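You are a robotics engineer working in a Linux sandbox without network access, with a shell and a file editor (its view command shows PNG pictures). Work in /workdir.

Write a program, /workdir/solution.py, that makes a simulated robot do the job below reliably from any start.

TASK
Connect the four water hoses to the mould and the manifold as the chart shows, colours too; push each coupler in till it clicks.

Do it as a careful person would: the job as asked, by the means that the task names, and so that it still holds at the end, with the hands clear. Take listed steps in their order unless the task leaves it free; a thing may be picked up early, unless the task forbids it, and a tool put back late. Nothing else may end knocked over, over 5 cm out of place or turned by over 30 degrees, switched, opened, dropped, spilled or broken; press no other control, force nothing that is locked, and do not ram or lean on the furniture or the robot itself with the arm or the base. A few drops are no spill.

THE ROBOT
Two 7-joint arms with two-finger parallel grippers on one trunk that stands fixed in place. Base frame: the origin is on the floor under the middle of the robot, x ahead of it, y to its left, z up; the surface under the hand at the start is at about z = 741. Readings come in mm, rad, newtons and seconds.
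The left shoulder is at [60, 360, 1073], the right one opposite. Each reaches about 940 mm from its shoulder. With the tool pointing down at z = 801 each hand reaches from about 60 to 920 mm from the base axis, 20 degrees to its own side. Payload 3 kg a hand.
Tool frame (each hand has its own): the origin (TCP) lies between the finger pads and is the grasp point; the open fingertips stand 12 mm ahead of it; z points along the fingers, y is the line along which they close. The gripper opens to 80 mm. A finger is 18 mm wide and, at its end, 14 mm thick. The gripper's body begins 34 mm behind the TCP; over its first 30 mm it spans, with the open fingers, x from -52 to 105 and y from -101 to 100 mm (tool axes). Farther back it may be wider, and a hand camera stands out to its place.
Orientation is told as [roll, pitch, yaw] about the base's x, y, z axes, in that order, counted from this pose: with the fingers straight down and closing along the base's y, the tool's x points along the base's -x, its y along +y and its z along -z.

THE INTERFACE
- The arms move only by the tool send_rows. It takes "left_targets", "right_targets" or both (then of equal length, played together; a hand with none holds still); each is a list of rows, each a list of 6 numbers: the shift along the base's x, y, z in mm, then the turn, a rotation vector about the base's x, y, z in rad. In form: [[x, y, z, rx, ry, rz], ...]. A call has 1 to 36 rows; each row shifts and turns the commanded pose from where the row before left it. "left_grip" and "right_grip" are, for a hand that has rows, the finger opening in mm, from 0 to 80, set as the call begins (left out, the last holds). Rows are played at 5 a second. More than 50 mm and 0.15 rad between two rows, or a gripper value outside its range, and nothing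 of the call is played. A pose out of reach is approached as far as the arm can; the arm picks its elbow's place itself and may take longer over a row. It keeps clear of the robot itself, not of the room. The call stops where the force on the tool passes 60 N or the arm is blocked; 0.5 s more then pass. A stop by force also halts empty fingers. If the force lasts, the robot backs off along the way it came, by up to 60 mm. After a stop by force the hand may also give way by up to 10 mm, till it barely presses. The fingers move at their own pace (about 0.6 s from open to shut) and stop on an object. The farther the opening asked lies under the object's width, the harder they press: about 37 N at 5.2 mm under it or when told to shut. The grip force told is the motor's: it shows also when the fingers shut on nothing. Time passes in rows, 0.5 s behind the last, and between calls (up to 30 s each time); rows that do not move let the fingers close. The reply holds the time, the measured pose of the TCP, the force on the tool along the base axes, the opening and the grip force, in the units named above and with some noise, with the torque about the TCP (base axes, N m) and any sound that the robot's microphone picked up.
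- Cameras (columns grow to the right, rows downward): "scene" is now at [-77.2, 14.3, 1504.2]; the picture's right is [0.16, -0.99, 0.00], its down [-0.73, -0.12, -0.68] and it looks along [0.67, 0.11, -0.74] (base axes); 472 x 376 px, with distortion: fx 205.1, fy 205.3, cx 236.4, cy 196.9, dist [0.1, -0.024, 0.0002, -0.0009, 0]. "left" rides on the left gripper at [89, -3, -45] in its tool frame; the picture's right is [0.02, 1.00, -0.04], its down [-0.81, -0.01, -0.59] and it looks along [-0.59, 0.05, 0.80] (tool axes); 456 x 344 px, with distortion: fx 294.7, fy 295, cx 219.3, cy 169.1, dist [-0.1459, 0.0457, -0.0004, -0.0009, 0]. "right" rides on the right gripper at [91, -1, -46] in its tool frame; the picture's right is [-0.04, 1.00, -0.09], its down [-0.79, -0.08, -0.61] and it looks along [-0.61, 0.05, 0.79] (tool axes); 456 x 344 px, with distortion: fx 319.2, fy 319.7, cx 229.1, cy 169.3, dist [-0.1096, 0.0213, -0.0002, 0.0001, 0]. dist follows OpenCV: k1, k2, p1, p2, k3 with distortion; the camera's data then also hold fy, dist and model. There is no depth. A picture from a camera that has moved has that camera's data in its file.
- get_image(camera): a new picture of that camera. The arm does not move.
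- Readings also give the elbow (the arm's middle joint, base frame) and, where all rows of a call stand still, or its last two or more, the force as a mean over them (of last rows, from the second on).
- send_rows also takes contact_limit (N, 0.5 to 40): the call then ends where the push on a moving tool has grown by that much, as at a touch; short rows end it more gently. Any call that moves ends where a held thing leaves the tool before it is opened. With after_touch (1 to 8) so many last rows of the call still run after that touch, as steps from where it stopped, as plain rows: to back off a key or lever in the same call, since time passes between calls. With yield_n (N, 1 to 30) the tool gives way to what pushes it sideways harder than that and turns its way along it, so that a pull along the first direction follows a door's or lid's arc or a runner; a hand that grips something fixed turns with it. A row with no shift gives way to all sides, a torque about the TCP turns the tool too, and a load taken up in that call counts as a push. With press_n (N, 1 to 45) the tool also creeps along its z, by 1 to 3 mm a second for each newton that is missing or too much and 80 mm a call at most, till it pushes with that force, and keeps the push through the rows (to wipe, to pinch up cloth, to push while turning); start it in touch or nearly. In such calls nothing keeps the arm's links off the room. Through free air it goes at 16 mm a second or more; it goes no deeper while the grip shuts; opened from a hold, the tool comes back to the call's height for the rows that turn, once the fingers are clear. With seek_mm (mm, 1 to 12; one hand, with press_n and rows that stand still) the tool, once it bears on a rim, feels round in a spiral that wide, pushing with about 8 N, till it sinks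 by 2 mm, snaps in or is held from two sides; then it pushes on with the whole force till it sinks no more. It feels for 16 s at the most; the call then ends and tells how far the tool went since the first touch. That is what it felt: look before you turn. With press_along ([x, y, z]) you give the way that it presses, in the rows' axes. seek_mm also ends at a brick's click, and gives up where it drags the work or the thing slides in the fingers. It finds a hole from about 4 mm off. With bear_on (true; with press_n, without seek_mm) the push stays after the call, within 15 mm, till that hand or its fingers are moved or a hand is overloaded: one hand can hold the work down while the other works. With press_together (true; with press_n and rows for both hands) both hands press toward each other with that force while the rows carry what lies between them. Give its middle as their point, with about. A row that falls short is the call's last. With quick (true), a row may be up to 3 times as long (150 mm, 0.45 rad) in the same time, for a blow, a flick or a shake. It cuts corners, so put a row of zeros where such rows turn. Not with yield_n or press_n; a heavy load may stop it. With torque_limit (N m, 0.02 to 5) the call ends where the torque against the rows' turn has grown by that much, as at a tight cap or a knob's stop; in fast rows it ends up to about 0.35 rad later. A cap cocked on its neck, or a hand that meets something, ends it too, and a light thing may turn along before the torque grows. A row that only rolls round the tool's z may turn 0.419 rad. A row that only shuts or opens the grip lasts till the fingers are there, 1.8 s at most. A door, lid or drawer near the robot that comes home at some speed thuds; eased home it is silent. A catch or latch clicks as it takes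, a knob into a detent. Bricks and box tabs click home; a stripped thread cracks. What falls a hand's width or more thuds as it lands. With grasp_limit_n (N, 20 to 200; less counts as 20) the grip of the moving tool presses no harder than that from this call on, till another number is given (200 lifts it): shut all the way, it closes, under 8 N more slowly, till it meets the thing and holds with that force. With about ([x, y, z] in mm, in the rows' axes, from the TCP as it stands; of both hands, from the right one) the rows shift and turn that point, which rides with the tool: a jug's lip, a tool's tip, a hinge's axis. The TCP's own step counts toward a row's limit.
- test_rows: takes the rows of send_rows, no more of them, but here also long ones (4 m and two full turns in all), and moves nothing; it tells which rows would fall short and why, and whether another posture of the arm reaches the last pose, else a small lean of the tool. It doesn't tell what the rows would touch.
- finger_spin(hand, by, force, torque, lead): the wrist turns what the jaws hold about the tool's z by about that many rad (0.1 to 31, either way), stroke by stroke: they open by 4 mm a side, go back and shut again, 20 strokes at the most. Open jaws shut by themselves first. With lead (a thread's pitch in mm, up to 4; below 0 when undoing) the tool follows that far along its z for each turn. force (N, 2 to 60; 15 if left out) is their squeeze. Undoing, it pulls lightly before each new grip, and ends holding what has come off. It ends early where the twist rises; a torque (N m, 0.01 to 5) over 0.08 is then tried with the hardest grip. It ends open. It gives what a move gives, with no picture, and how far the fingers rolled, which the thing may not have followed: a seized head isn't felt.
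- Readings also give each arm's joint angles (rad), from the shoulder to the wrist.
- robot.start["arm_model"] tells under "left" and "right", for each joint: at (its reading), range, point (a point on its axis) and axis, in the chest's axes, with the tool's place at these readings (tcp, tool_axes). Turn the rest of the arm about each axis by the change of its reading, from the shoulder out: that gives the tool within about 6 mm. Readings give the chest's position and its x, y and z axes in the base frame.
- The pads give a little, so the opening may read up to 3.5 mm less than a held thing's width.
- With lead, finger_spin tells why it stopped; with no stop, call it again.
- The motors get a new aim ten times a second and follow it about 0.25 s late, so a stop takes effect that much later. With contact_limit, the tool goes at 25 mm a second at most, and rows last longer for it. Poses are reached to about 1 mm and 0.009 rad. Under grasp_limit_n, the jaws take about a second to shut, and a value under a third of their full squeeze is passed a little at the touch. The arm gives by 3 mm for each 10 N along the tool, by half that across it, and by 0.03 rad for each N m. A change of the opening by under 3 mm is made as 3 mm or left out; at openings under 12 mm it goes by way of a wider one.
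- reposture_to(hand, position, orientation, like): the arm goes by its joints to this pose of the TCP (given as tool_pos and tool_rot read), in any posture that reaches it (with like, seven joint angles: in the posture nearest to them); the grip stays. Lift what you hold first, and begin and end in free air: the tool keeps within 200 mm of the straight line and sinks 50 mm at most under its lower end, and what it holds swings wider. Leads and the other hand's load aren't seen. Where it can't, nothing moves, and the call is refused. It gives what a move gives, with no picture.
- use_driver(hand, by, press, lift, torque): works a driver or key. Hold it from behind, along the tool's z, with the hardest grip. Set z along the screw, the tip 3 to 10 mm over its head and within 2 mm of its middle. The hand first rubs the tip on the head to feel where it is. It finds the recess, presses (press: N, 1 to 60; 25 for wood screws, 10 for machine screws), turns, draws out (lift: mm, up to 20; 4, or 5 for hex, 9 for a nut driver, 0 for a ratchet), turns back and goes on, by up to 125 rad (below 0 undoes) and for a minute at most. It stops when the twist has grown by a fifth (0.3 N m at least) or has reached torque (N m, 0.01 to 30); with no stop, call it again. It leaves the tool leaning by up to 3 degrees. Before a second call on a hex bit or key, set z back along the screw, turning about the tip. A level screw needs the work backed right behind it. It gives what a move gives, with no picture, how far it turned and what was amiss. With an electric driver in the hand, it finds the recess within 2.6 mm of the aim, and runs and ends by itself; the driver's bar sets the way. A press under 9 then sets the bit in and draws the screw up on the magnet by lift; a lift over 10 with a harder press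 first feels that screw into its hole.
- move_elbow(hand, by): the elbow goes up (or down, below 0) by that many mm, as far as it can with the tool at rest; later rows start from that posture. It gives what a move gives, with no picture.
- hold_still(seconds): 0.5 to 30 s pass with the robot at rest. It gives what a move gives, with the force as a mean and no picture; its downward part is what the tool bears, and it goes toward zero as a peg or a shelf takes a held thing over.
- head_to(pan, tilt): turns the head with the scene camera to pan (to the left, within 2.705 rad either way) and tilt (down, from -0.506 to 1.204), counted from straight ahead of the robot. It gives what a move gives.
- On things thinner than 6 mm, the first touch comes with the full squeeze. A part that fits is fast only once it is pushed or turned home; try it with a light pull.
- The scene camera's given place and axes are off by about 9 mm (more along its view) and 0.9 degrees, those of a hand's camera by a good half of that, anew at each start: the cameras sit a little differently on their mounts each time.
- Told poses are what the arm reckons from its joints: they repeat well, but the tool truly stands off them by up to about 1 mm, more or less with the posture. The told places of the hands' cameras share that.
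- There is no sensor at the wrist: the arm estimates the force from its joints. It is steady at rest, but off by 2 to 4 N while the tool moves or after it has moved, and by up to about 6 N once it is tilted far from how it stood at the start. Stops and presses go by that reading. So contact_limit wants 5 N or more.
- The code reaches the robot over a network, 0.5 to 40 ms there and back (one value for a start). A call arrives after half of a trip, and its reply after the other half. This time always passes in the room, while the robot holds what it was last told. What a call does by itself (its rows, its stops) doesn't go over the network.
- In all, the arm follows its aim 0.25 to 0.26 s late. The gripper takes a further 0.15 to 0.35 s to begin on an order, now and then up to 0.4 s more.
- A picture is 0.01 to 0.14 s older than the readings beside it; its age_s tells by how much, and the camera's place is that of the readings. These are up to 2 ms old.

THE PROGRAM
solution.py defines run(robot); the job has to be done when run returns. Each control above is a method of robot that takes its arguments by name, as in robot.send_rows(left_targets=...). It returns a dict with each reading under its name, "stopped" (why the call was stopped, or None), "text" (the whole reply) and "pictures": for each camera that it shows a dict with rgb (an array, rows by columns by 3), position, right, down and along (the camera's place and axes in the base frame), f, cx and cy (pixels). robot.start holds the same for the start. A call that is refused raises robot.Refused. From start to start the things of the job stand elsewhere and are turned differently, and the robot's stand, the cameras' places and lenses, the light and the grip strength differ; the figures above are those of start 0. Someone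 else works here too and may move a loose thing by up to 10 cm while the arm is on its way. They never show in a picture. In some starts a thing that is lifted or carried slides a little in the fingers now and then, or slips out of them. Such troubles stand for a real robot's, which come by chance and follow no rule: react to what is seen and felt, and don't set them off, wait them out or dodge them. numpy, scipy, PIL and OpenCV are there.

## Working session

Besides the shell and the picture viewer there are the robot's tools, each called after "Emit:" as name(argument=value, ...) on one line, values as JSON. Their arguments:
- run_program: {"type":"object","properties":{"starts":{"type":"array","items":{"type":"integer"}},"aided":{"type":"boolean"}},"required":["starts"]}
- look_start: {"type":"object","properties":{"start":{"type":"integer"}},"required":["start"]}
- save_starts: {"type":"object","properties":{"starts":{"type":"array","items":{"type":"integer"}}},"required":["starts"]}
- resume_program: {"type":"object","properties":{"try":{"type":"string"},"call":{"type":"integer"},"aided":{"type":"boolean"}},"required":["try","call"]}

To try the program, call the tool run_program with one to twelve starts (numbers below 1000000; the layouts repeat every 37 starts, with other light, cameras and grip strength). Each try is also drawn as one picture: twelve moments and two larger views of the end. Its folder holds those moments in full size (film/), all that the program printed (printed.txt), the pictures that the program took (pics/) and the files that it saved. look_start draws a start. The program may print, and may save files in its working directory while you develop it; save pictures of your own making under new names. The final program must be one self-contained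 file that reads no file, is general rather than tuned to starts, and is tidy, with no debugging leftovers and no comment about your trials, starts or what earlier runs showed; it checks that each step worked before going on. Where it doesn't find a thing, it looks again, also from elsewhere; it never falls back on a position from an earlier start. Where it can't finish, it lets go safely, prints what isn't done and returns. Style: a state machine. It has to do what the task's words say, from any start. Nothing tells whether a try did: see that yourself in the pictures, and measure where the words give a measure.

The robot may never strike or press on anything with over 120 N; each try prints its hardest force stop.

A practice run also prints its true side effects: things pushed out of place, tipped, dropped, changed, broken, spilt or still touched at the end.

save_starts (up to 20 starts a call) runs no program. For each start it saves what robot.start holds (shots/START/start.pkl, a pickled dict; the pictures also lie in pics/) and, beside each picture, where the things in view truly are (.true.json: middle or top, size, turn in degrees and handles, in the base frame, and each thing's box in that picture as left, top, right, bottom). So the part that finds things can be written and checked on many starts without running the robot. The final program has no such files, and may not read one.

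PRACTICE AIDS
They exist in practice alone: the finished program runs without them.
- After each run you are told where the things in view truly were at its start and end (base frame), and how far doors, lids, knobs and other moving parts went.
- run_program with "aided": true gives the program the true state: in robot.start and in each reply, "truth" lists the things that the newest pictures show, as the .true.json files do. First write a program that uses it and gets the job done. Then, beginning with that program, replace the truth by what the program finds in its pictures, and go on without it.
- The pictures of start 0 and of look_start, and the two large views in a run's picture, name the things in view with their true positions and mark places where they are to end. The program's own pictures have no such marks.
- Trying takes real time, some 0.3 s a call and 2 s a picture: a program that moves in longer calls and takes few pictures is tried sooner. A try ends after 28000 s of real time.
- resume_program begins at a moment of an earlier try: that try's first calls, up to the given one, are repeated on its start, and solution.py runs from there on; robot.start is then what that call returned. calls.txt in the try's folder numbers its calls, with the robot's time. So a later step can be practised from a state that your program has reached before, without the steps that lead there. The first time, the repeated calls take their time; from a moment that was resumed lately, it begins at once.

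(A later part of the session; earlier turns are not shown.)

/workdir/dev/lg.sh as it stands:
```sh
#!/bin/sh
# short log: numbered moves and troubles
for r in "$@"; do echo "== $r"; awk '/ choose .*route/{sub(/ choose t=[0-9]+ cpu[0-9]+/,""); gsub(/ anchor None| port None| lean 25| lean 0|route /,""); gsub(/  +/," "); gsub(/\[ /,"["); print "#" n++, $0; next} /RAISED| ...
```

View /workdir/v/m.png

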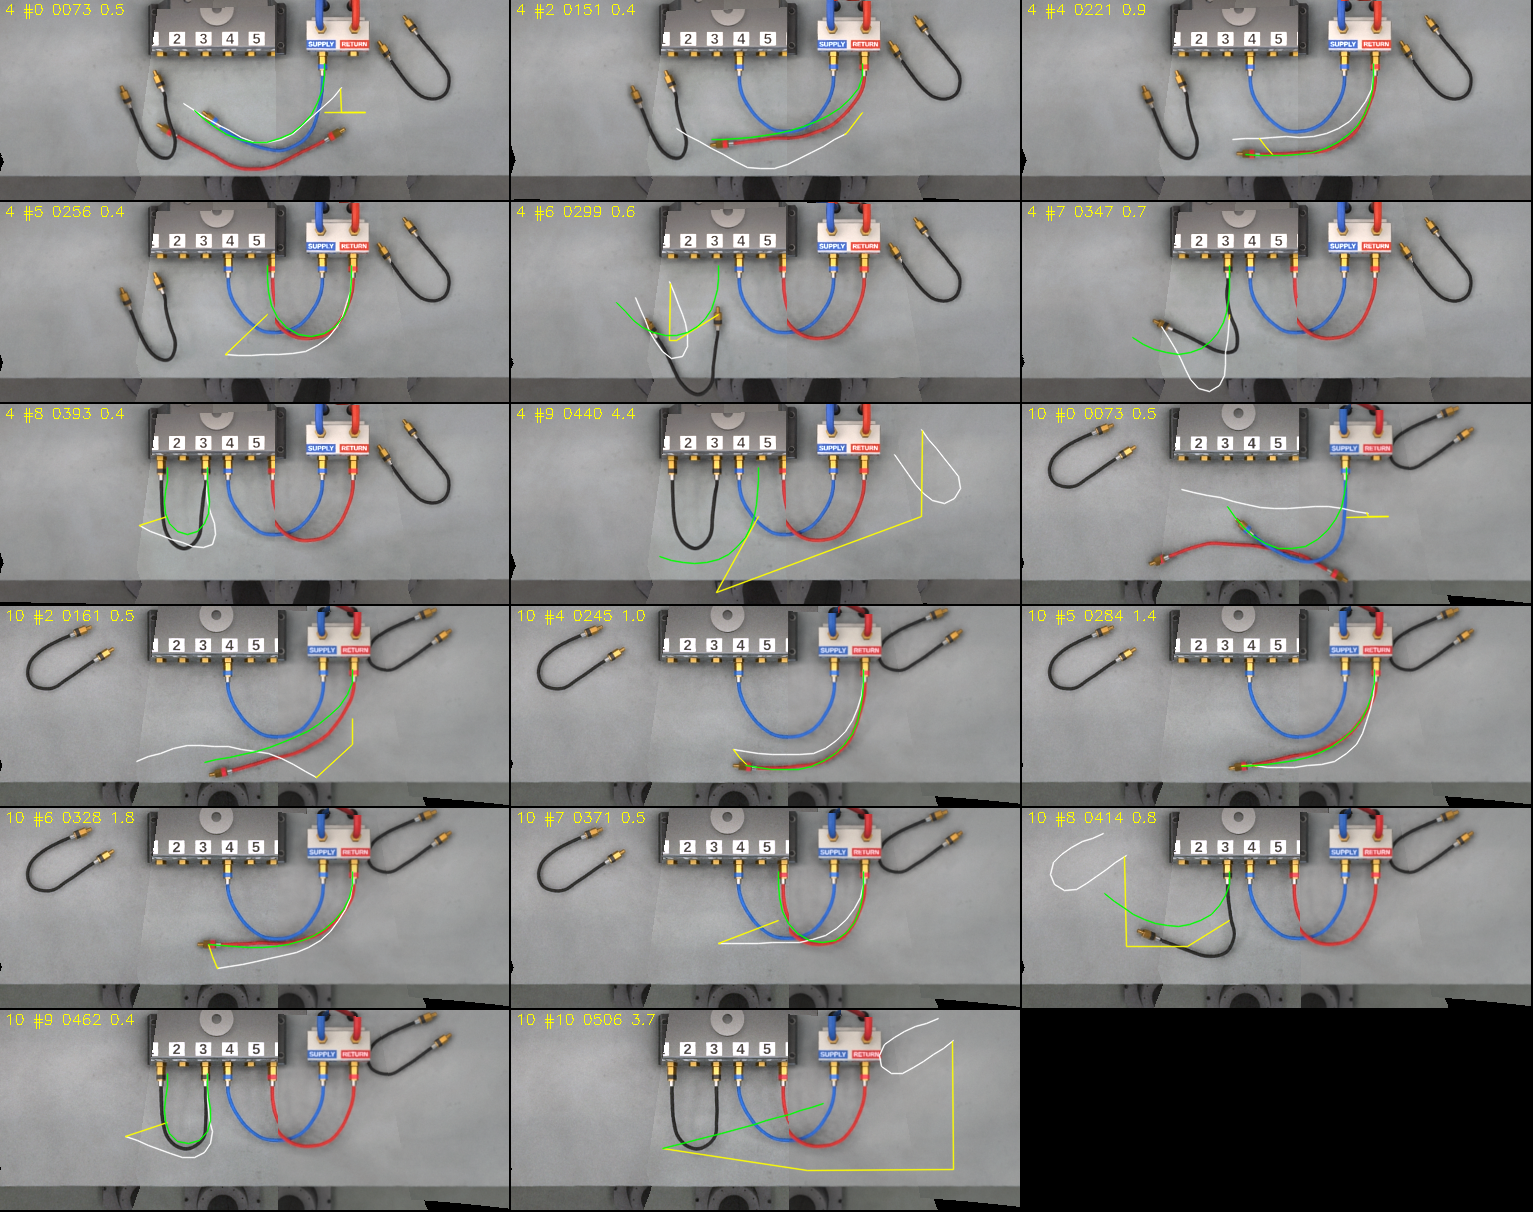

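```bash
cd /workdir && dev/lg.sh 013_start2 013_start5 | cut -c1-125; python dev/mv.py 013_start2 7 8 9 10 11 12 13 14 15 16 17 013_start5 7 8 9 10 11 12 13 14 15 16 17 18 19
```

```text
== 013_start2
#0 73 right blue node 0 port 6 cost 0.5 [-81 -251]@-49 [-130 -254]@-49 [-130 -357]@-0 [-130 -257]@-0
#1 115 left blue node 8 anchor 6 cost 5.1 [-197 -229]@-34 [-197 -229]@-34 [-191 -215]@-46 [-185 -200]@-54
#2 149 right blue node 7 anchor 6 cost 5.9 [-203 -174]@-244 [-203 -174]@-244 [-184 -154]@-255 [-165 -135]@-263
#3 184 left blue node 3 anchor 6 cost 2.7 [-185 -15]@93 [-185 -15]@93 [-192 -99]@64 [-199 -184]@58
#4 218 left blue node 8 anchor 6 cost 7.1 [-194 -288]@-16 [-194 -288]@-16 [-184 -269]@-51 [-174 -250]@-70
#5 253 right blue node 8 anchor 6 cost 6.7 [-197 -242]@-33 [-197 -242]@-33 [-189 -213]@-46 [-181 -184]@-46
#6 287 left blue node 3 anchor 6 cost 3.2 [-207 -34]@270 [-207 -34]@270 [-188 -28]@261 [-169 -22]@256
    call 299 heard=None F=[0.4, -0.3, 3.1] at [-208.9  -34.6   19.4] w=29.0
288 take_hose RAISED Setback('the fingers met something beside the hose') [-208.9  -34.6   19.4]
#7 314 right blue node 3 anchor 6 cost 4.2 [-205 -32]@-270 [-205 -32]@-270 [-183 -21]@-277 [-162 -9]@-281
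    call 326 heard=None F=[-0.3, 0.5, 0.7] at [-207.3  -33.7   18.7] w=28.8
315 take_hose RAISED Setback('the fingers met something beside the hose') [-207.3  -33.7   18.7]
#8 341 left blue node 4 anchor 6 cost 4.0 [-204 -65]@271 [-204 -65]@271 [-195 -104]@257 [-187 -143]@246
    reposture left
#9 377 left blue node 0 anchor 6 port 3 cost 0.4 [-182 8]@71 [-180 12]@71 [-130 -24]@0 [-130 -24]@0
#10 420 right red node 0 port 7 cost 0.5 [-260 -281]@-94 [-260 -285]@-94 [-130 -324]@0 [-130 -324]@0
    reposture right
#11 469 left red node 0 anchor 7 port 5 cost 0.4 [-268 -21]@101 [-269 -17]@101 [-130 -120]@-0 [-130 -120]@-0
#12 511 left black node 14 port 2 cost 0.6 [-37 230]@11 [-190 231]@11 [-190 124]@0 [-130 24]@0
#13 555 left black node 0 anchor 2 port 0 cost 0.4 [-157 204]@79 [-157 208]@79 [-130 120]@0 [-130 120]@0
    reposture left
#14 597 right black node 0 cost 3.3 [-27 -459]@-304 [-130 -456]@-304 [-259 -104]@-234 [-220 247]@-259
#15 636 left black node 9 cost 2.8 [-180 32]@178 [-180 32]@178 [-290 54]@101 [-198 77]@76
#16 670 right black node 0 port 4 cost 2.0 [-216 -52]@-94 [-310 -56]@-94 [-310 -272]@0 [-130 -72]@0
#17 721 right black node 5 anchor 4 cost 2.9 [-265 -79]@-196 [-265 -79]@-196 [-220 -2]@-253 [-175 75]@-268
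#18 756 left black node 0 anchor 4 port 1 cost 0.4 [-158 173]@79 [-157 177]@79 [-130 72]@0 [-130 72]@0
END moves 19 setbacks 2 seated 8
== 013_start5
#0 73 left blue node 2 cost 1.4 [-96 -257]@56 [-138 -257]@56 [-139 -260]@55 [-140 -263]@57
#1 107 right blue node 0 port 6 cost 0.5 [-169 -315]@-126 [-172 -319]@-126 [-130 -357]@-63 [-130 -257]@0
    call 121 heard=None F=[-0.2, 0.2, 0.4] at [-170.8 -316.9   78.9] w=0.0
119 carry RAISED Setback('the right hand did not arrive (stopped in row 3 (right hand): the held thing left the tool; the com
#2 138 right blue node 0 port 6 cost 0.5 [-161 -331]@-103 [-162 -334]@-103 [-130 -357]@-52 [-130 -257]@-0
    reposture right
#3 180 left blue node 0 anchor 6 port 3 cost 0.4 [-126 48]@54 [-130 51]@54 [-130 -24]@0 [-130 -24]@0
    call 193 heard=None F=[0.1, 1.4, -2.0] at [-125.5   47.1   44.4] w=0.0
192 carry RAISED Setback('the left hand did not arrive (stopped in row 4 (left hand): the held thing left the tool; the comma
#4 210 left blue node 2 anchor 6 cost 0.9 [-149 0]@245 [-149 0]@245 [-166 4]@248 [-182 7]@255
#5 245 left blue node 0 anchor 6 port 3 cost 0.4 [-169 65]@77 [-168 69]@77 [-130 -24]@0 [-130 -24]@0
#6 284 left red node 14 port 5 cost 0.9 [-244 161]@77 [-243 165]@77 [-190 80]@38 [-130 -120]@0
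    reposture left
#7 324 right red node 0 anchor 5 port 7 cost 0.4 [-253 -395]@-88 [-253 -399]@-88 [-130 -323]@-0 [-130 -323]@-0
#8 368 left black node 0 port 2 cost 0.7 [-31 223]@-13 [-130 222]@-13 [-250 24]@-13 [-130 24]@-0
#9 408 left black node 0 anchor 2 port 0 cost 0.4 [-198 194]@84 [-197 198]@84 [-130 120]@0 [-130 120]@0
    call 422 heard=None F=[1.0, 1.6, -0.8] at [-198.1  194.    58.8] w=0.0
421 carry RAISED Setback('the left hand did not arrive (stopped in row 5 (left hand): the held thing left the tool; the comma
#10 439 left black node 0 anchor 2 port 0 cost 0.4 [-157 190]@69 [-156 193]@69 [-130 120]@0 [-130 120]@0
#11 483 right black node 14 cost 3.6 [-30 -452]@-291 [-290 -449]@-291 [-236 -114]@-236 [-182 220]@-261
#12 521 right black node 3 cost 2.7 [-143 -39]@-30 [-143 -39]@-30 [-257 -113]@-106 [-233 -187]@-98
#13 556 left black node 8 cost 3.1 [-224 -49]@26 [-329 -49]@26 [-272 -34]@92 [-215 -19]@100
#14 590 left black node 11 cost 3.4 [-111 -93]@171 [-130 -93]@171 [-183 -23]@127 [-236 47]@105
    call 606 heard=None F=[7.7, -5.9, -3.3] at [-152.1  -61.6   96.2] w=6.2
603 carry RAISED Setback("the left hand did not arrive (stopped in row 6 (left hand): the force on the tool changed by as muc
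#15 627 left black node 7 cost 4.4 [-214 -65]@116 [-324 -65]@116 [-277 46]@79 [-229 158]@68
#16 662 left black node 0 port 4 cost 1.0 [-164 -20]@-58 [-310 -23]@-58 [-310 -172]@0 [-130 -72]@0
    call 681 stopped=None heard=thud F=[1.1, 1.6, -2.3] at [-310.7 -172.    95.9] w=18.6
#17 721 right black node 5 anchor 4 cost 2.9 [-264 -80]@-13 [-264 -80]@-13 [-211 9]@-78 [-159 98]@-85
    call 736 stopped=None heard=pop F=[-1.0, -0.4, -3.7] at [-264.7  -80.9   95.6] w=6.5
    call 747 stopped=None heard=thud, thud F=[-2.1, 0.8, -1.1] at [ -49.4 -540.3  389.9] w=79.9
#18 756 right black node 14 port 4 cost 1.9 lean 33 [-153 -342]@-73 [-310 -346]@-73 [-310 128]@-0 [-130 -72]@-0
#19 801 left black node 0 anchor 4 port 1 cost 0.4 [-211 134]@84 [-211 138]@84 [-130 72]@-0 [-130 72]@-0
END moves 20 setbacks 4 seated 8
```

View /workdir/v/m.png

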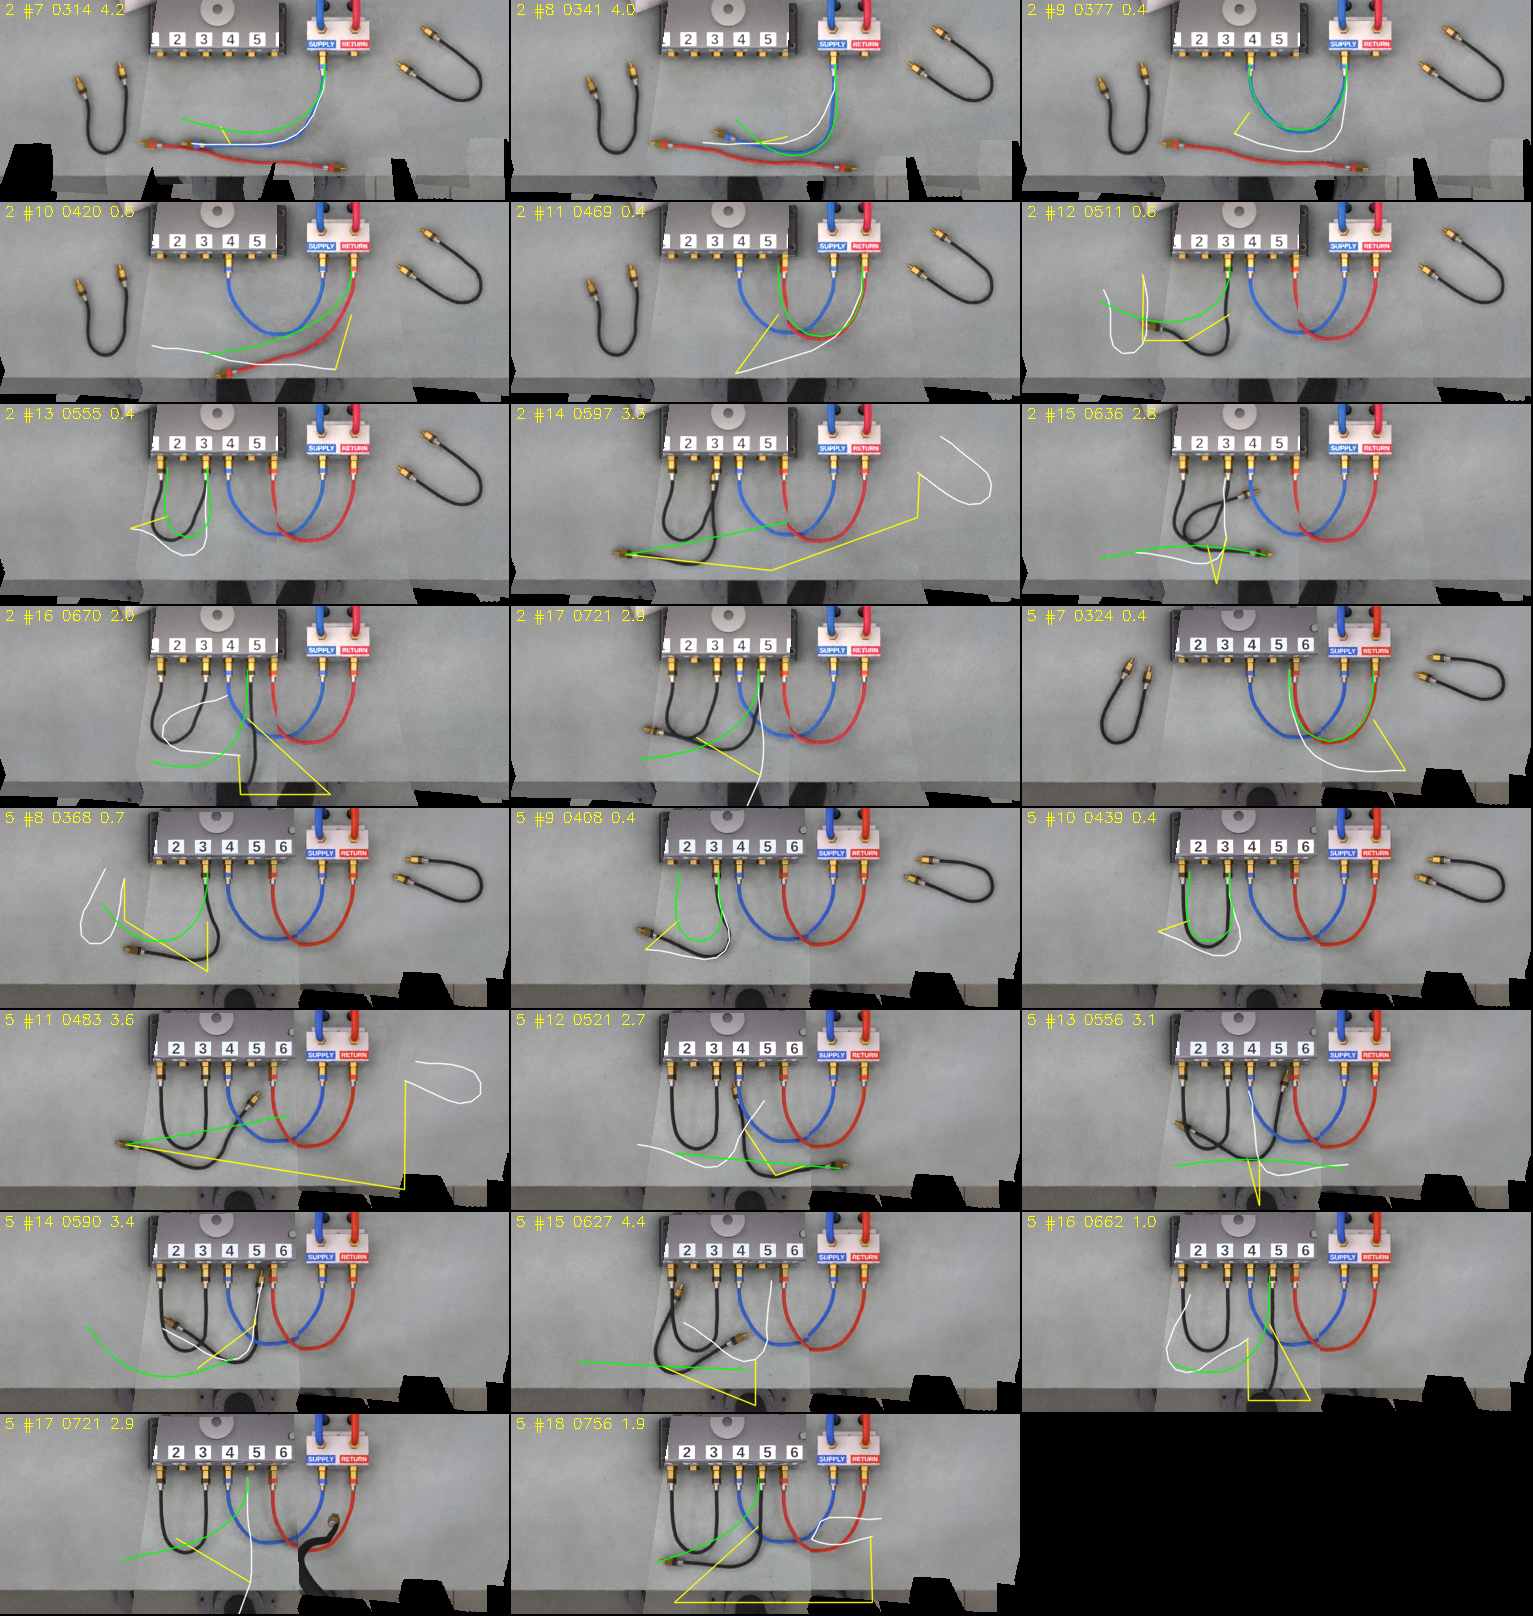

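```bash
cd /workdir && ls && wc -l src/* dev/* && cat build.sh && cat src/10_head.py src/20_picture.py src/30_arm.py
```

```text
__pycache__
base.py
build.sh
cam.py
dev
mont.py
pics
runs
shots
show.py
solution.py
src
start0
t1.py
t2.py
t3.py
v
    72 src/10_head.py
   125 src/20_picture.py
   181 src/30_arm.py
   138 src/40_ports.py
    59 src/45_chart.py
   116 src/50_coupler.py
   167 src/55_survey.py
    45 src/58_chain.py
   284 src/60_plan.py
   386 src/70_job.py
    42 dev/collect.py
    76 dev/hooks.py
    21 dev/hs.py
     3 dev/lg.sh
    40 dev/lib.py
    25 dev/mv.py
    54 dev/offline.py
   227 dev/old_plan.py
    20 dev/sv.py
  2081 total
#!/bin/sh
cd /workdir
if [ "$1" = final ]; then cat src/*.py > solution.py; else cat src/*.py dev/hooks.py $1 > solution.py; fi
python -m py_compile solution.py
"""Connect the four water hoses to the mould and the manifold as the chart shows.

The robot finds the ports, calibrates both hand cameras on their holes and reads
the chart.  Then it works through the couplers: survey the bench, pick a coupler
up, measure how it sits in the fingers, push it in till it snaps, let go.
Lengths are in mm and angles in rad, in the base frame unless said otherwise.
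"""
import itertools
import re
from dataclasses import dataclass, replace

import cv2
import numpy as np
from scipy import ndimage
from scipy.optimize import least_squares
from scipy.spatial import ConvexHull
from scipy.spatial.transform import Rotation

DEG = np.pi / 180
UP = np.array([0.0, 0.0, 1.0])
TOOL_DOWN = np.diag([-1.0, 1.0, -1.0])
COLOURS = ("blue", "red", "black")
HOSES = ("black", "black", "blue", "red")

ROUGH_BENCH_Z = 741.0       # only aims the first look
PORT_HEIGHT = 52.0          # of a port's axis over the bench
PORT_SPACING = 48.0
LABEL_RISE = 21.0           # from a manifold port up to its coloured label
BENCH_DEPTH = 280.0         # of bench in front of the ports
BENCH_SIDES = (-620.0, 470.0)       # between these a hose may be laid down
CHART_DEPTH, CHART_SPAN = 135.0, 370.0      # the chart stands behind this depth, within this span

# A coupler, along its axis from its middle.
TIP, HEX_FRONT, BAND_FRONT, BAND_REAR, HEX_REAR, TAIL = 25.4, 11.5, -5.4, -15.5, -18.5, -30.5
HEX_FLAT, HOSE_RADIUS = 8.5, 4.0    # how high a coupler's and a hose's axis lie
LINK = 8.0                          # a hose is followed link by link
HOSE_LENGTHS = {"black": 345.0, "blue": 390.0, "red": 390.0}    # roughly, between the couplers


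class Setback(Exception):
    """A step did not work; the job goes on from a new look."""


class GiveUp(Exception):
    """The job cannot be finished."""


def unit(v):
    return v / np.linalg.norm(v, axis=-1, keepdims=True)


def wrap(angle):
    return (angle + np.pi) % (2 * np.pi) - np.pi


def direction(heading):
    return np.array([np.cos(heading), np.sin(heading), 0.0])


def heading_of(v):
    return float(np.arctan2(v[1], v[0]))


def ramp(x, low, high):
    """0 at low, 1 at high, linear between."""
    return np.clip((x - low) / (high - low), 0.0, 1.0)


def at_height(point, z):
    return np.array([point[0], point[1], z])


# ---------------------------------------------------------------- pictures

class Picture:
    """A hand camera's picture with its lens, its place and its colour maps."""

    def __init__(self, data, arm):
        self.arm = arm
        self.told_centre = np.array(data["position"], float)
        u, _, vt = np.linalg.svd(np.array([data["right"], data["down"], data["along"]], float))
        self.told_axes = u @ vt
        self.focal = np.array([data["f"], data.get("fy", data["f"])])
        self.middle = np.array([data["cx"], data["cy"]])
        self.dist = np.array(data.get("dist", np.zeros(5)), float)
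        self.opening = arm.width
        raw = np.asarray(data["rgb"], np.float32) + 1
        self.size = np.array(raw.shape[1::-1])
        cast = np.median((raw / raw.mean(2, keepdims=True))[::4, ::4].reshape(-1, 3), axis=0)
        self.rgb = raw / cast
        self.grey = self.rgb.mean(2)
        self.maps = self._colour_maps()

    def _colour_maps(self):
        smooth = cv2.GaussianBlur(self.rgb, (0, 0), 0.6)
        hue = cv2.cvtColor(smooth, cv2.COLOR_RGB2HSV)[..., 0]
        hue = np.where(hue > 300, hue - 360, hue)
        vivid = np.ptp(smooth, axis=2) / (smooth.max(2) + 12)
        maps = {"brass": ramp(vivid, 0.2, 0.42) * ramp(hue, 14, 24) * ramp(hue, 80, 62),
                "red": ramp(vivid, 0.25, 0.5) * ramp(hue, 24, 14),
                "blue": ramp(vivid, 0.2, 0.42) * ramp(hue, 175, 195) * ramp(hue, 275, 255)}
        span = 2 * int(16 * self.focal[0] / max(self.told_centre[2] - ROUGH_BENCH_Z, 90)) + 1
        around = cv2.morphologyEx(cv2.GaussianBlur(self.grey, (0, 0), 1), cv2.MORPH_CLOSE, np.ones((span, span)))
        maps["black"] = ramp(smooth.max(2) / around, 0.62, 0.42) * ramp(sum(maps.values()), 1, 0)
        return maps

    @property
    def centre(self):
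        return self.told_centre + self.arm.mount_error[:3] @ self.told_axes

    @property
    def axes(self):
        return cv2.Rodrigues(self.arm.mount_error[3:])[0] @ self.told_axes

    def tool_frame(self):
        """The TCP and the tool's axes (as columns) when the picture was taken."""
        axes = self.told_axes.T @ self.arm.camera_axes
        return self.told_centre - axes @ self.arm.camera_place, axes

    def project(self, points):
        local = (np.asarray(points, float) - self.centre) @ self.axes.T
        depth = np.maximum(local[..., 2], 1.0)
        x, y = np.clip(local[..., 0] / depth, -1.3, 1.3), np.clip(local[..., 1] / depth, -1.0, 1.0)
        k1, k2, p1, p2, k3 = self.dist
        r2 = x * x + y * y
        radial = 1 + r2 * (k1 + r2 * (k2 + r2 * k3))
        bent = np.stack([x * radial + 2 * p1 * x * y + p2 * (r2 + 2 * x * x),
                         y * radial + 2 * p2 * x * y + p1 * (r2 + 2 * y * y)], -1)
        return bent * self.focal + self.middle

    def rays(self, pixels):
        lens = np.array([[self.focal[0], 0, self.middle[0]], [0, self.focal[1], self.middle[1]], [0, 0, 1]])
        flat = cv2.undistortPoints(np.asarray(pixels, float).reshape(-1, 1, 2), lens, self.dist)[:, 0]
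        return unit(np.c_[flat, np.ones(len(flat))] @ self.axes)

    def on_level(self, pixels, z):
        rays = self.rays(pixels)
        return self.centre + rays * (z - self.centre[2]) / rays[:, 2:]

    def shows(self, points, margin=0):
        pixels = self.project(points)
        return np.all((pixels >= margin) & (pixels <= self.size - 1 - margin), axis=-1)

    def sample(self, image, points):
        """The image's values at a two-dimensional array of points in space."""
        return cv2.remap(image, self.project(points).astype(np.float32), None, cv2.INTER_LINEAR,
                         borderMode=cv2.BORDER_REPLICATE)

    def cover(self, solids):
        """1 where one of the convex solids, each given by its corners, lies in the picture."""
        mask = np.zeros(self.grey.shape, np.float32)
        for corners in solids:
            outline = np.concatenate([corners, (corners[:, None] + corners[None]).reshape(-1, 3) / 2])
            cv2.fillConvexPoly(mask, cv2.convexHull(self.project(outline).round().astype(np.int32)), 1.0)
        return mask

    def finger_cover(self):
        tcp, axes = self.tool_frame()
        gap = self.opening / 2
        parts = [box_corners((-10, 10), (gap - 1, gap + 16), (-10, 13)),
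                 box_corners((-12, 12), (gap + 5, gap + 28), (-34, -6))]
        return self.cover([tcp + (part * [1, side, 1]) @ axes.T for part in parts for side in (1, -1)])


def box_corners(xs, ys, zs):
    return np.array(list(itertools.product(xs, ys, zs)), float)


def plane_grid(origin, across, down, columns, rows):
    """Points origin + column * across + row * down, as an array of rows by columns."""
    return origin + np.asarray(columns)[None, :, None] * across + np.asarray(rows)[:, None, None] * down


def blob_centres(weight, least_area):
    _, _, stats, centres = cv2.connectedComponentsWithStats((weight > 0.5).astype(np.uint8))
    return centres[1:][stats[1:, cv2.CC_STAT_AREA] >= least_area]


def widened(mask, pixels):
    return cv2.distanceTransform((~mask).astype(np.uint8), cv2.DIST_L2, 5) <= pixels


def mean_under(image, mask):
    """The image's mean under the mask, for each place of the mask's corner."""
    return cv2.matchTemplate(image, (mask / mask.sum()).astype(np.float32), cv2.TM_CCORR)


def peaks(score, least, size):
    """(row, column) of the local maxima over least, the highest first."""
    found = np.argwhere((score >= ndimage.maximum_filter(score, size)) & (score > least))
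    kept = []
    for place in sorted(found, key=lambda p: -score[tuple(p)]):
        if all(np.abs(place - other).max() > size / 2 for other in kept):
            kept.append(place)
    return kept


# ---------------------------------------------------------------- arms

@dataclass
class Pose:
    """A place of the TCP with the tool's yaw (not wrapped) and pitch."""
    point: np.ndarray
    yaw: float
    pitch: float
    roll: float = 0.0

    @property
    def axes(self):
        return Rotation.from_euler("xyz", [self.roll, self.pitch, self.yaw]).as_matrix() @ TOOL_DOWN

    @property
    def vector(self):
        return np.r_[self.point, self.yaw, self.pitch, self.roll]

    def at(self, point):
        return Pose(np.asarray(point, float), self.yaw, self.pitch, self.roll)

    def shifted(self, shift):
        return self.at(self.point + shift)

    def row_to(self, other):
        return np.r_[other.point - self.point, Rotation.from_matrix(other.axes @ self.axes.T).as_rotvec()]


def poses_along(poses, step, turn):
    """The way through the poses, cut into pieces of at most step mm and turn rad."""
    way = [poses[0]]
    for start, end in zip(poses, poses[1:]):
        change = end.vector - start.vector
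        count = int(np.ceil(max(np.linalg.norm(change[:3]) / step, np.abs(change[3:]).sum() / turn, 1)))
        way += [Pose(v[:3], *v[3:]) for v in np.linspace(start.vector, end.vector, count + 1)[1:]]
    return way


def rows_through(poses, step, turn):
    way = poses_along(poses, step, turn)
    return [start.row_to(end).tolist() for start, end in zip(way, way[1:])]


def box_shell(xs, ys, zs):
    """Points on the faces of a box, about 10 mm apart."""
    points = box_corners(*(np.linspace(low, high, int((high - low) // 10) + 2) for low, high in (xs, ys, zs)))
    return points[np.any((points == points.min(0)) | (points == points.max(0)), axis=1)]


class Arm:
    """One arm with its gripper and camera."""

    REST = [[0.0] * 6]

    def __init__(self, robot, name, sounds):
        self.robot, self.name, self.sounds = robot, name, sounds
        self.side = 1 if name == "left" else -1
        self.reply = robot.start
        self.aim = Pose(np.zeros(3), 0.0, 0.0)
        self.aim = self.pose
        self.easy_posture = self.reading("joint angles")
        self.mount_error = np.zeros(6)
        first = Picture(robot.start["pictures"][name], self)
        self.camera_axes = first.told_axes @ self.aim.axes
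        self.camera_place = (first.told_centre - self.aim.point) @ self.aim.axes
        self.body = np.concatenate([box_shell((-22, 22), (-101, 101), (-95, -34)),
                                    box_shell((-52, -25), (-16, 16), (-80, -43)),
                                    box_shell((22, 80), (-16, 16), (-70, -61)),
                                    self.camera_place + box_shell((-15, 15), (-2, 24), (-29, -3)) @ self.camera_axes])

        model = robot.start["arm_model"][name]
        shoulder, elbow, wrist = np.array(model["point"], float)[[0, 3, 4]]
        self.shoulder = robot.start["chest position"] + shoulder @ np.array(robot.start["chest axes"])
        self.span = np.linalg.norm(elbow - shoulder) + np.linalg.norm(wrist - elbow)
        self.wrist = (wrist - model["tcp"]) @ self.aim.axes

    def reading(self, what):
        return np.array(self.reply[f"{self.name}_{what}"], float)

    @property
    def pose(self):
        roll, pitch, yaw = self.reading("tool_rot")
        return Pose(self.reading("tool_pos"), self.aim.yaw + wrap(yaw - self.aim.yaw), pitch, roll)

    @property
    def width(self):
        return float(self.reading("width"))

    @property
    def force(self):
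        return self.reading("force")

    def facing(self, point, heading, lean):
        """The pose with the camera ahead along heading and the hand leaning back."""
        return Pose(np.asarray(point, float), heading - self.side * np.pi, lean)

    def heading(self, pose):
        return pose.yaw + self.side * np.pi

    def can_face(self, heading):
        return -78 * DEG < self.side * heading < 320 * DEG

    def outline(self, pose, opening):
        """Points on the hand's surface."""
        gap = opening / 2
        fingers = np.r_[box_corners((-9, 9), np.linspace(-gap - 14, gap + 14, 8), (0, 12)),
                        box_corners((-11, 11), np.linspace(-gap - 26, gap + 26, 9), (-22, -10))]
        return pose.point + np.r_[self.body, fingers] @ pose.axes.T

    def within_reach(self, pose):
        """A quick guess; can_go asks the robot."""
        x, y, z = (self.shoulder - pose.point) @ pose.axes
        return np.hypot(np.hypot(x, y) - np.hypot(*self.wrist[:2]), z - self.wrist[2]) < self.span - 12

    def _take(self, reply):
        self.reply = reply
        self.sounds += re.findall("snap|pop", str(reply.get("heard", "")))

    def play(self, rows, grip=None, **options):
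        """Send rows; False if the robot stopped them."""
        if grip is not None:
            options[f"{self.name}_grip"] = float(grip)
        for first in range(0, len(rows), 36):
            self._take(self.robot.send_rows(**{f"{self.name}_targets": rows[first:first + 36]}, **options))
            if self.reply["stopped"]:
                return False
        return True

    def go(self, *poses, step=35.0, turn=0.14, **options):
        """Move through the poses; True if the tool has arrived at the last."""
        for pose in poses:
            rows = rows_through([self.pose, pose], step, turn)
            free = self.play(rows, **options)
            self.aim = Pose(pose.point, (self.aim.yaw + pose.yaw) / 2, pose.pitch)
            miss = self.pose.row_to(pose)
            if not free or np.linalg.norm(miss[:3]) > 6 or np.linalg.norm(miss[3:]) > 0.05:
                self.aim = self.pose
                return False
            self.aim = pose
        return True

    def must_go(self, *poses, **options):
        if not self.go(*poses, **options):
            raise Setback(f"the {self.name} hand did not arrive ({self.reply['stopped'] or 'fell short'})")

    @property
    def is_twisted(self):
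        """Whether the wrist has flipped over or the elbow has wandered far round."""
        joints = self.reading("joint angles")
        return np.abs(joints[[2, 4]]).max() > 2.0 or joints[5] < -0.2

    def untwist(self, place):
        self._take(self.robot.reposture_to(hand=self.name, position=place.tolist(), orientation=[0.0, 0.0, 0.0],
                                           like=self.easy_posture.tolist()))
        self.aim = Pose(place, 0.0, 0.0)

    def trim(self, tolerance=0.5):
        """Take out what is left between the tool's pose and its aim."""
        for _ in range(4):
            miss = self.pose.row_to(self.aim)
            if np.linalg.norm(miss[:3]) < tolerance and np.linalg.norm(miss[3:]) < 0.012:
                break
            self.play([(0.8 * miss).tolist()] + self.REST)

    def can_go(self, *poses):
        path = [self.aim, *poses]
        rows = next(r for r in (rows_through(path, 80.0 * k, 0.3 * k) for k in range(1, 12)) if len(r) <= 36)
        try:
            return "fall short" not in self.robot.test_rows(**{f"{self.name}_targets": rows})["text"]
        except self.robot.Refused:
            return False

        self.play(self.REST * 5, grip=opening)
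        return self.width

    def look(self):
        self.play(self.REST)
        return Picture(self.robot.get_image(camera=self.name)["pictures"][self.name], self)
```

```bash
cd /workdir && cat src/55_survey.py src/58_chain.py
```

```text
# ---------------------------------------------------------------- the bench

@dataclass(eq=False)
class Hose:
    """A hose with its path from the first coupler's tail to the second's."""
    path: np.ndarray
    couplers: list
    in_sight: list          # the couplers that were seen lying loose
    anchor: int = None      # the port in which the second coupler sits

    def __post_init__(self):
        self.path = resampled(self.path, round(length_of(self.path) / LINK) + 1)

    @property
    def colour(self):
        return self.couplers[0].colour

    def outline(self, beyond=-1.0, from_share=0.0):
        """Points within a hose's radius of its surface; only those so far beyond a share of its length."""
        count = len(self.path)
        kept = np.abs(np.arange(count) - from_share * (count - 1)) * LINK > beyond
        body = np.r_[box_corners((HEX_REAR, -3, HEX_FRONT), (-6, 6), [0]), [(TIP - 4, 0, 0)]]
        return np.concatenate([self.path[kept]] + [coupler.centre + body @ coupler.axes.T
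                                                   for coupler, keep in zip(self.couplers, kept[[0, -1]]) if keep])


def length_of(path):
    return np.linalg.norm(np.diff(path, axis=0), axis=1).sum()


def resampled(path, count):
    """So many evenly spaced points along the path."""
    along = np.r_[0, np.cumsum(np.linalg.norm(np.diff(path, axis=0), axis=1))]
    return np.stack([np.interp(np.linspace(0, along[-1], count), along, column) for column in path.T], axis=1)


def joined(one, other, length):
    """(misfit, path) of a hose of about this length that was traced from both its ends."""
    gaps = np.linalg.norm((one[:, None] - other)[..., :2], axis=2)
    lengths = LINK * np.add.outer(np.arange(len(one)), np.arange(len(other))) + gaps
    opposed = unit(np.gradient(one, axis=0)) @ unit(np.gradient(other, axis=0)).T
    misfit = gaps + 0.5 * np.abs(lengths - length) + 25 * (1 + opposed)
    first, second = np.unravel_index(misfit.argmin(), misfit.shape)
    return misfit.min(), np.r_[one[:first + 1], other[second::-1]]


def prolonged(path, length):
    """The path, carried straight on till it is this long."""
    ahead = direction(heading_of(path[-1] - path[-4]))
    return np.r_[path, [path[-1] + max(length - length_of(path), 1.0) * ahead]]


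def locate_hose(pictures, colour, piece, bench_z):
    """The shift that brings a short piece of hose to where the pictures show it, or None."""
    across = unit(np.cross(UP, piece[-1] - piece[0]))
    lowest = bench_z + HOSE_RADIUS - piece[:, 2].mean()
    shifts = plane_grid(np.zeros(3), across, UP, np.arange(-14, 15), np.arange(max(lowest, -30), 30)).reshape(-1, 3)
    score = np.min([picture.sample(cv2.GaussianBlur(picture.maps[colour], (0, 0), 3.5), piece + shifts[:, None]).mean(1)
                    for picture in pictures], axis=0)
    return shifts[score.argmax()] if score.max() > 0.5 else None


def seat_gap(pictures, station, port, colour):
    """How far a coupler of this colour stands out from its seat in the port, and how clearly it shows (0 to 1)."""
    gaps = np.arange(-3, 15, 0.25)
    top = station.ports[port] + 7.5 * UP - HEX_FRONT * station.inward
    picture = max(pictures, key=lambda picture: unit(picture.centre - top)[2])

    def share(name, rear, front):
        strips = [plane_grid(top + aside * station.left, station.inward, -station.inward,
                             np.arange(rear, front, 0.5), gaps) for aside in (-5, 0, 5)]
        return np.mean([picture.sample(picture.maps[name], strip).mean(1) for strip in strips], axis=0)

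    score = (share("brass", BAND_FRONT, BAND_FRONT + 10) + share(colour, BAND_REAR + 2, BAND_FRONT - 2)
             - share("brass", BAND_REAR + 2, BAND_FRONT - 2)) / 2
    return gaps[score > score.max() - 0.03].mean(), score.max()


class Bench:
    """The couplers and hoses that pictures taken from above show."""

    def __init__(self, pictures, station, seated):
        self.station, self.views, found = station, [], []
        for picture in pictures:
            hidden = np.maximum(station.cover(picture, seated), cv2.dilate(picture.finger_cover(), np.ones((15, 15))))
            clear = np.pad(1 - hidden[2:-2, 2:-2], 2)
            inks = {colour: cv2.GaussianBlur(picture.maps[colour], (0, 0), 1.3) for colour in COLOURS}
            self.views.append((picture, {colour: np.dstack([ink * clear, clear]) for colour, ink in inks.items()}))
            found += [(score - np.linalg.norm((coupler.centre - picture.centre)[:2]) / 1500, coupler)
                      for score, coupler in find_couplers(picture, station.bench_z + HEX_FLAT, hidden)
                      if -BENCH_DEPTH - 40 < station.flat(coupler.centre).real < 2 * CHART_DEPTH]

        self.couplers = []
        for _, coupler in sorted(found, key=lambda entry: -entry[0]):
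            known = [other.colour for other in self.couplers] + list(seated.values())
            if known.count(coupler.colour) < 2 * HOSES.count(coupler.colour) and not any(
                    self._same(coupler, other) for other in self.couplers):
                self.couplers.append(coupler)

    @staticmethod
    def _same(one, other):
        alike = one.colour == other.colour and abs(wrap(one.heading - other.heading)) < 20 * DEG
        return np.linalg.norm(one.centre - other.centre) < (17 if alike else 14)

    def ink(self, colour, points):
        """How well the pictures that see these points agree that a hose of this colour is there."""
        total = np.zeros((len(points), 2))
        for picture, layers in self.views:
            if np.linalg.norm((points[0] - picture.centre)[:2]) < 480:
                total += picture.sample(layers[colour], points[None])[0]
        return total[:, 0] / np.maximum(total[:, 1], 0.5)

    def trace(self, coupler):
        """Follow a hose through space from its coupler as far as it is seen; points every LINK mm."""
        turns, climbs = (v.ravel() for v in np.meshgrid(np.arange(-24, 25, 4) * DEG, (0.0, -3.0, 3.0)))
        effort = 0.4 + 2.5 * turns ** 2 + 0.01 * np.abs(climbs)
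        lowest = self.station.bench_z + HOSE_RADIUS
        paths, headings, scores = coupler.point(TAIL)[None, None], np.array([coupler.heading + np.pi]), np.zeros(1)
        best, best_score = None, -np.inf
        for count in range(int(1.1 * HOSE_LENGTHS[coupler.colour] / LINK)):
            parent, choice = np.divmod(np.arange(len(paths) * len(turns)), len(turns))
            ahead = headings[parent] + turns[choice]
            points = paths[parent, -1] + np.c_[LINK * np.cos(ahead), LINK * np.sin(ahead), climbs[choice]]
            points[:, 2] = np.maximum(points[:, 2], lowest)
            fresh = np.linalg.norm(paths[:, :-4] - paths[:, -1:], axis=2).min(1, initial=99) > 6
            total = (scores[parent] + self.ink(coupler.colour, points) * fresh[parent] - effort[choice]
                     - (points[:, 2] - lowest) / 1500)
            order = np.argsort(-total)[:2000]
            cells = np.c_[points[order] // 3, ahead[order] // (10 * DEG)]
            kept = order[np.sort(np.unique(cells, axis=0, return_index=True)[1])[:250]]
            paths = np.concatenate([paths[parent[kept]], points[kept, None]], axis=1)
            headings, scores = ahead[kept], total[kept]
            if scores[0] > best_score or count < 4:
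                best, best_score = paths[0], scores[0]
            elif scores[0] < best_score - 3:
                break
        return best

    def connected_hose(self, colour, ports):
        couplers = [self.station.seated_coupler(port, colour) for port in ports]
        return Hose(joined(*map(self.trace, couplers), HOSE_LENGTHS[colour])[1], couplers, [])

    def loose_hoses(self, colour, anchors, free_hoses):
        """The hoses of one colour: one from each of the anchor ports, and so many that lie free."""
        loose = [coupler for coupler in self.couplers if coupler.colour == colour]
        ports = {self.station.seated_coupler(port, colour): port for port in anchors}
        traces = {coupler: self.trace(coupler) for coupler in [*loose, *ports]}
        joins = {(one, other): joined(traces[one], traces[other], HOSE_LENGTHS[colour])
                 for one, other in itertools.permutations(traces, 2)}
        count = len(anchors)
        padded = loose + [None] * (count + 2 * free_hoses - len(loose))
        pairings = [list(zip(order, ports)) + list(zip(order[count::2], order[count + 1::2]))
                    for order in itertools.permutations(padded)]
        for pair in min(pairings, key=lambda pairs: sum(joins[pair][0] if pair in joins else 70 for pair in pairs)):
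            one, other = pair
            if pair in joins:
                path = joins[pair][1]
            elif one or other:
                other = one or other
                path = prolonged(traces[other], HOSE_LENGTHS[colour])[::-1]
                heading = heading_of(path[0] - path[1])
                one = Coupler(colour, path[0] - TAIL * direction(heading), heading)
            else:
                continue
            yield Hose(path, [one, other], [coupler for coupler in (one, other) if coupler in loose], ports.get(other))


# ---------------------------------------------------------------- how a hose follows the hand
# A hose is taken as a springy chain seen from above: a row of nodes x + iy in the
# station's frame, the first and the last of them its couplers.

NODES, LEG_STEPS = 15, 16
BENDING, COUPLER_DRAG, HELD_DRAG = 4e6, 340.0, 1e6      # counted in the drag of 1 mm of hose on the bench


def link_angles(chains):
    return np.unwrap(np.angle(np.diff(chains)))


def stepped(corners):
    """Rows of values at the corners of ways, as steps by rows."""
    return np.concatenate([np.linspace(start, end, LEG_STEPS + 1)[1:] for start, end in zip(corners.T, corners.T[1:])])


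def slide(chains, aims):
    """The chains at first and after each step; aims has each step's places of the held nodes, NaN for the others."""
    lengths, angles = np.abs(np.diff(chains)), link_angles(chains)
    bends = np.diff(np.eye(NODES + 1)[2:], axis=0)
    spring = BENDING / lengths.mean() * bends.T @ bends
    held = ~np.isnan(aims[0])
    apart = np.abs(np.arange(NODES)[:, None] - np.arange(NODES)) * lengths.mean()
    on_bench = ramp(np.where(held[:, None], apart, np.inf).min(2), 110, 210)
    drag = np.where(held, HELD_DRAG, on_bench * np.r_[COUPLER_DRAG, [lengths.mean()] * (NODES - 2), COUPLER_DRAG])

    history, slip = [chains], np.ones(chains.shape)
    slope = np.empty((len(chains), NODES, NODES + 1), complex)
    slope[..., :2] = 1, 1j
    for aim in aims:
        rest = np.where(held, aim, chains)
        for _ in range(4):
            slope[..., 2:] = np.tri(NODES, NODES - 1, -1) * (1j * np.diff(chains))[:, None]
            pull = (slope.conj() * (drag / np.maximum(slip, 0.3))[..., None]).swapaxes(1, 2)
            load = (pull @ (chains - rest)[..., None]).real + (angles @ spring[2:])[..., None]
            change = np.linalg.solve((pull @ slope).real + spring, -load)[..., 0]
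            change /= np.maximum(np.abs(change[:, 2:]).max(1, keepdims=True) / 0.3, 1)
            angles = angles + change[:, 2:]
            chains = np.cumsum(np.c_[chains[:, 0] + change[:, :2] @ [1, 1j], lengths * np.exp(1j * angles)], axis=1)
            slip = np.abs(chains - rest)
        history.append(chains)
    return np.array(history)
```

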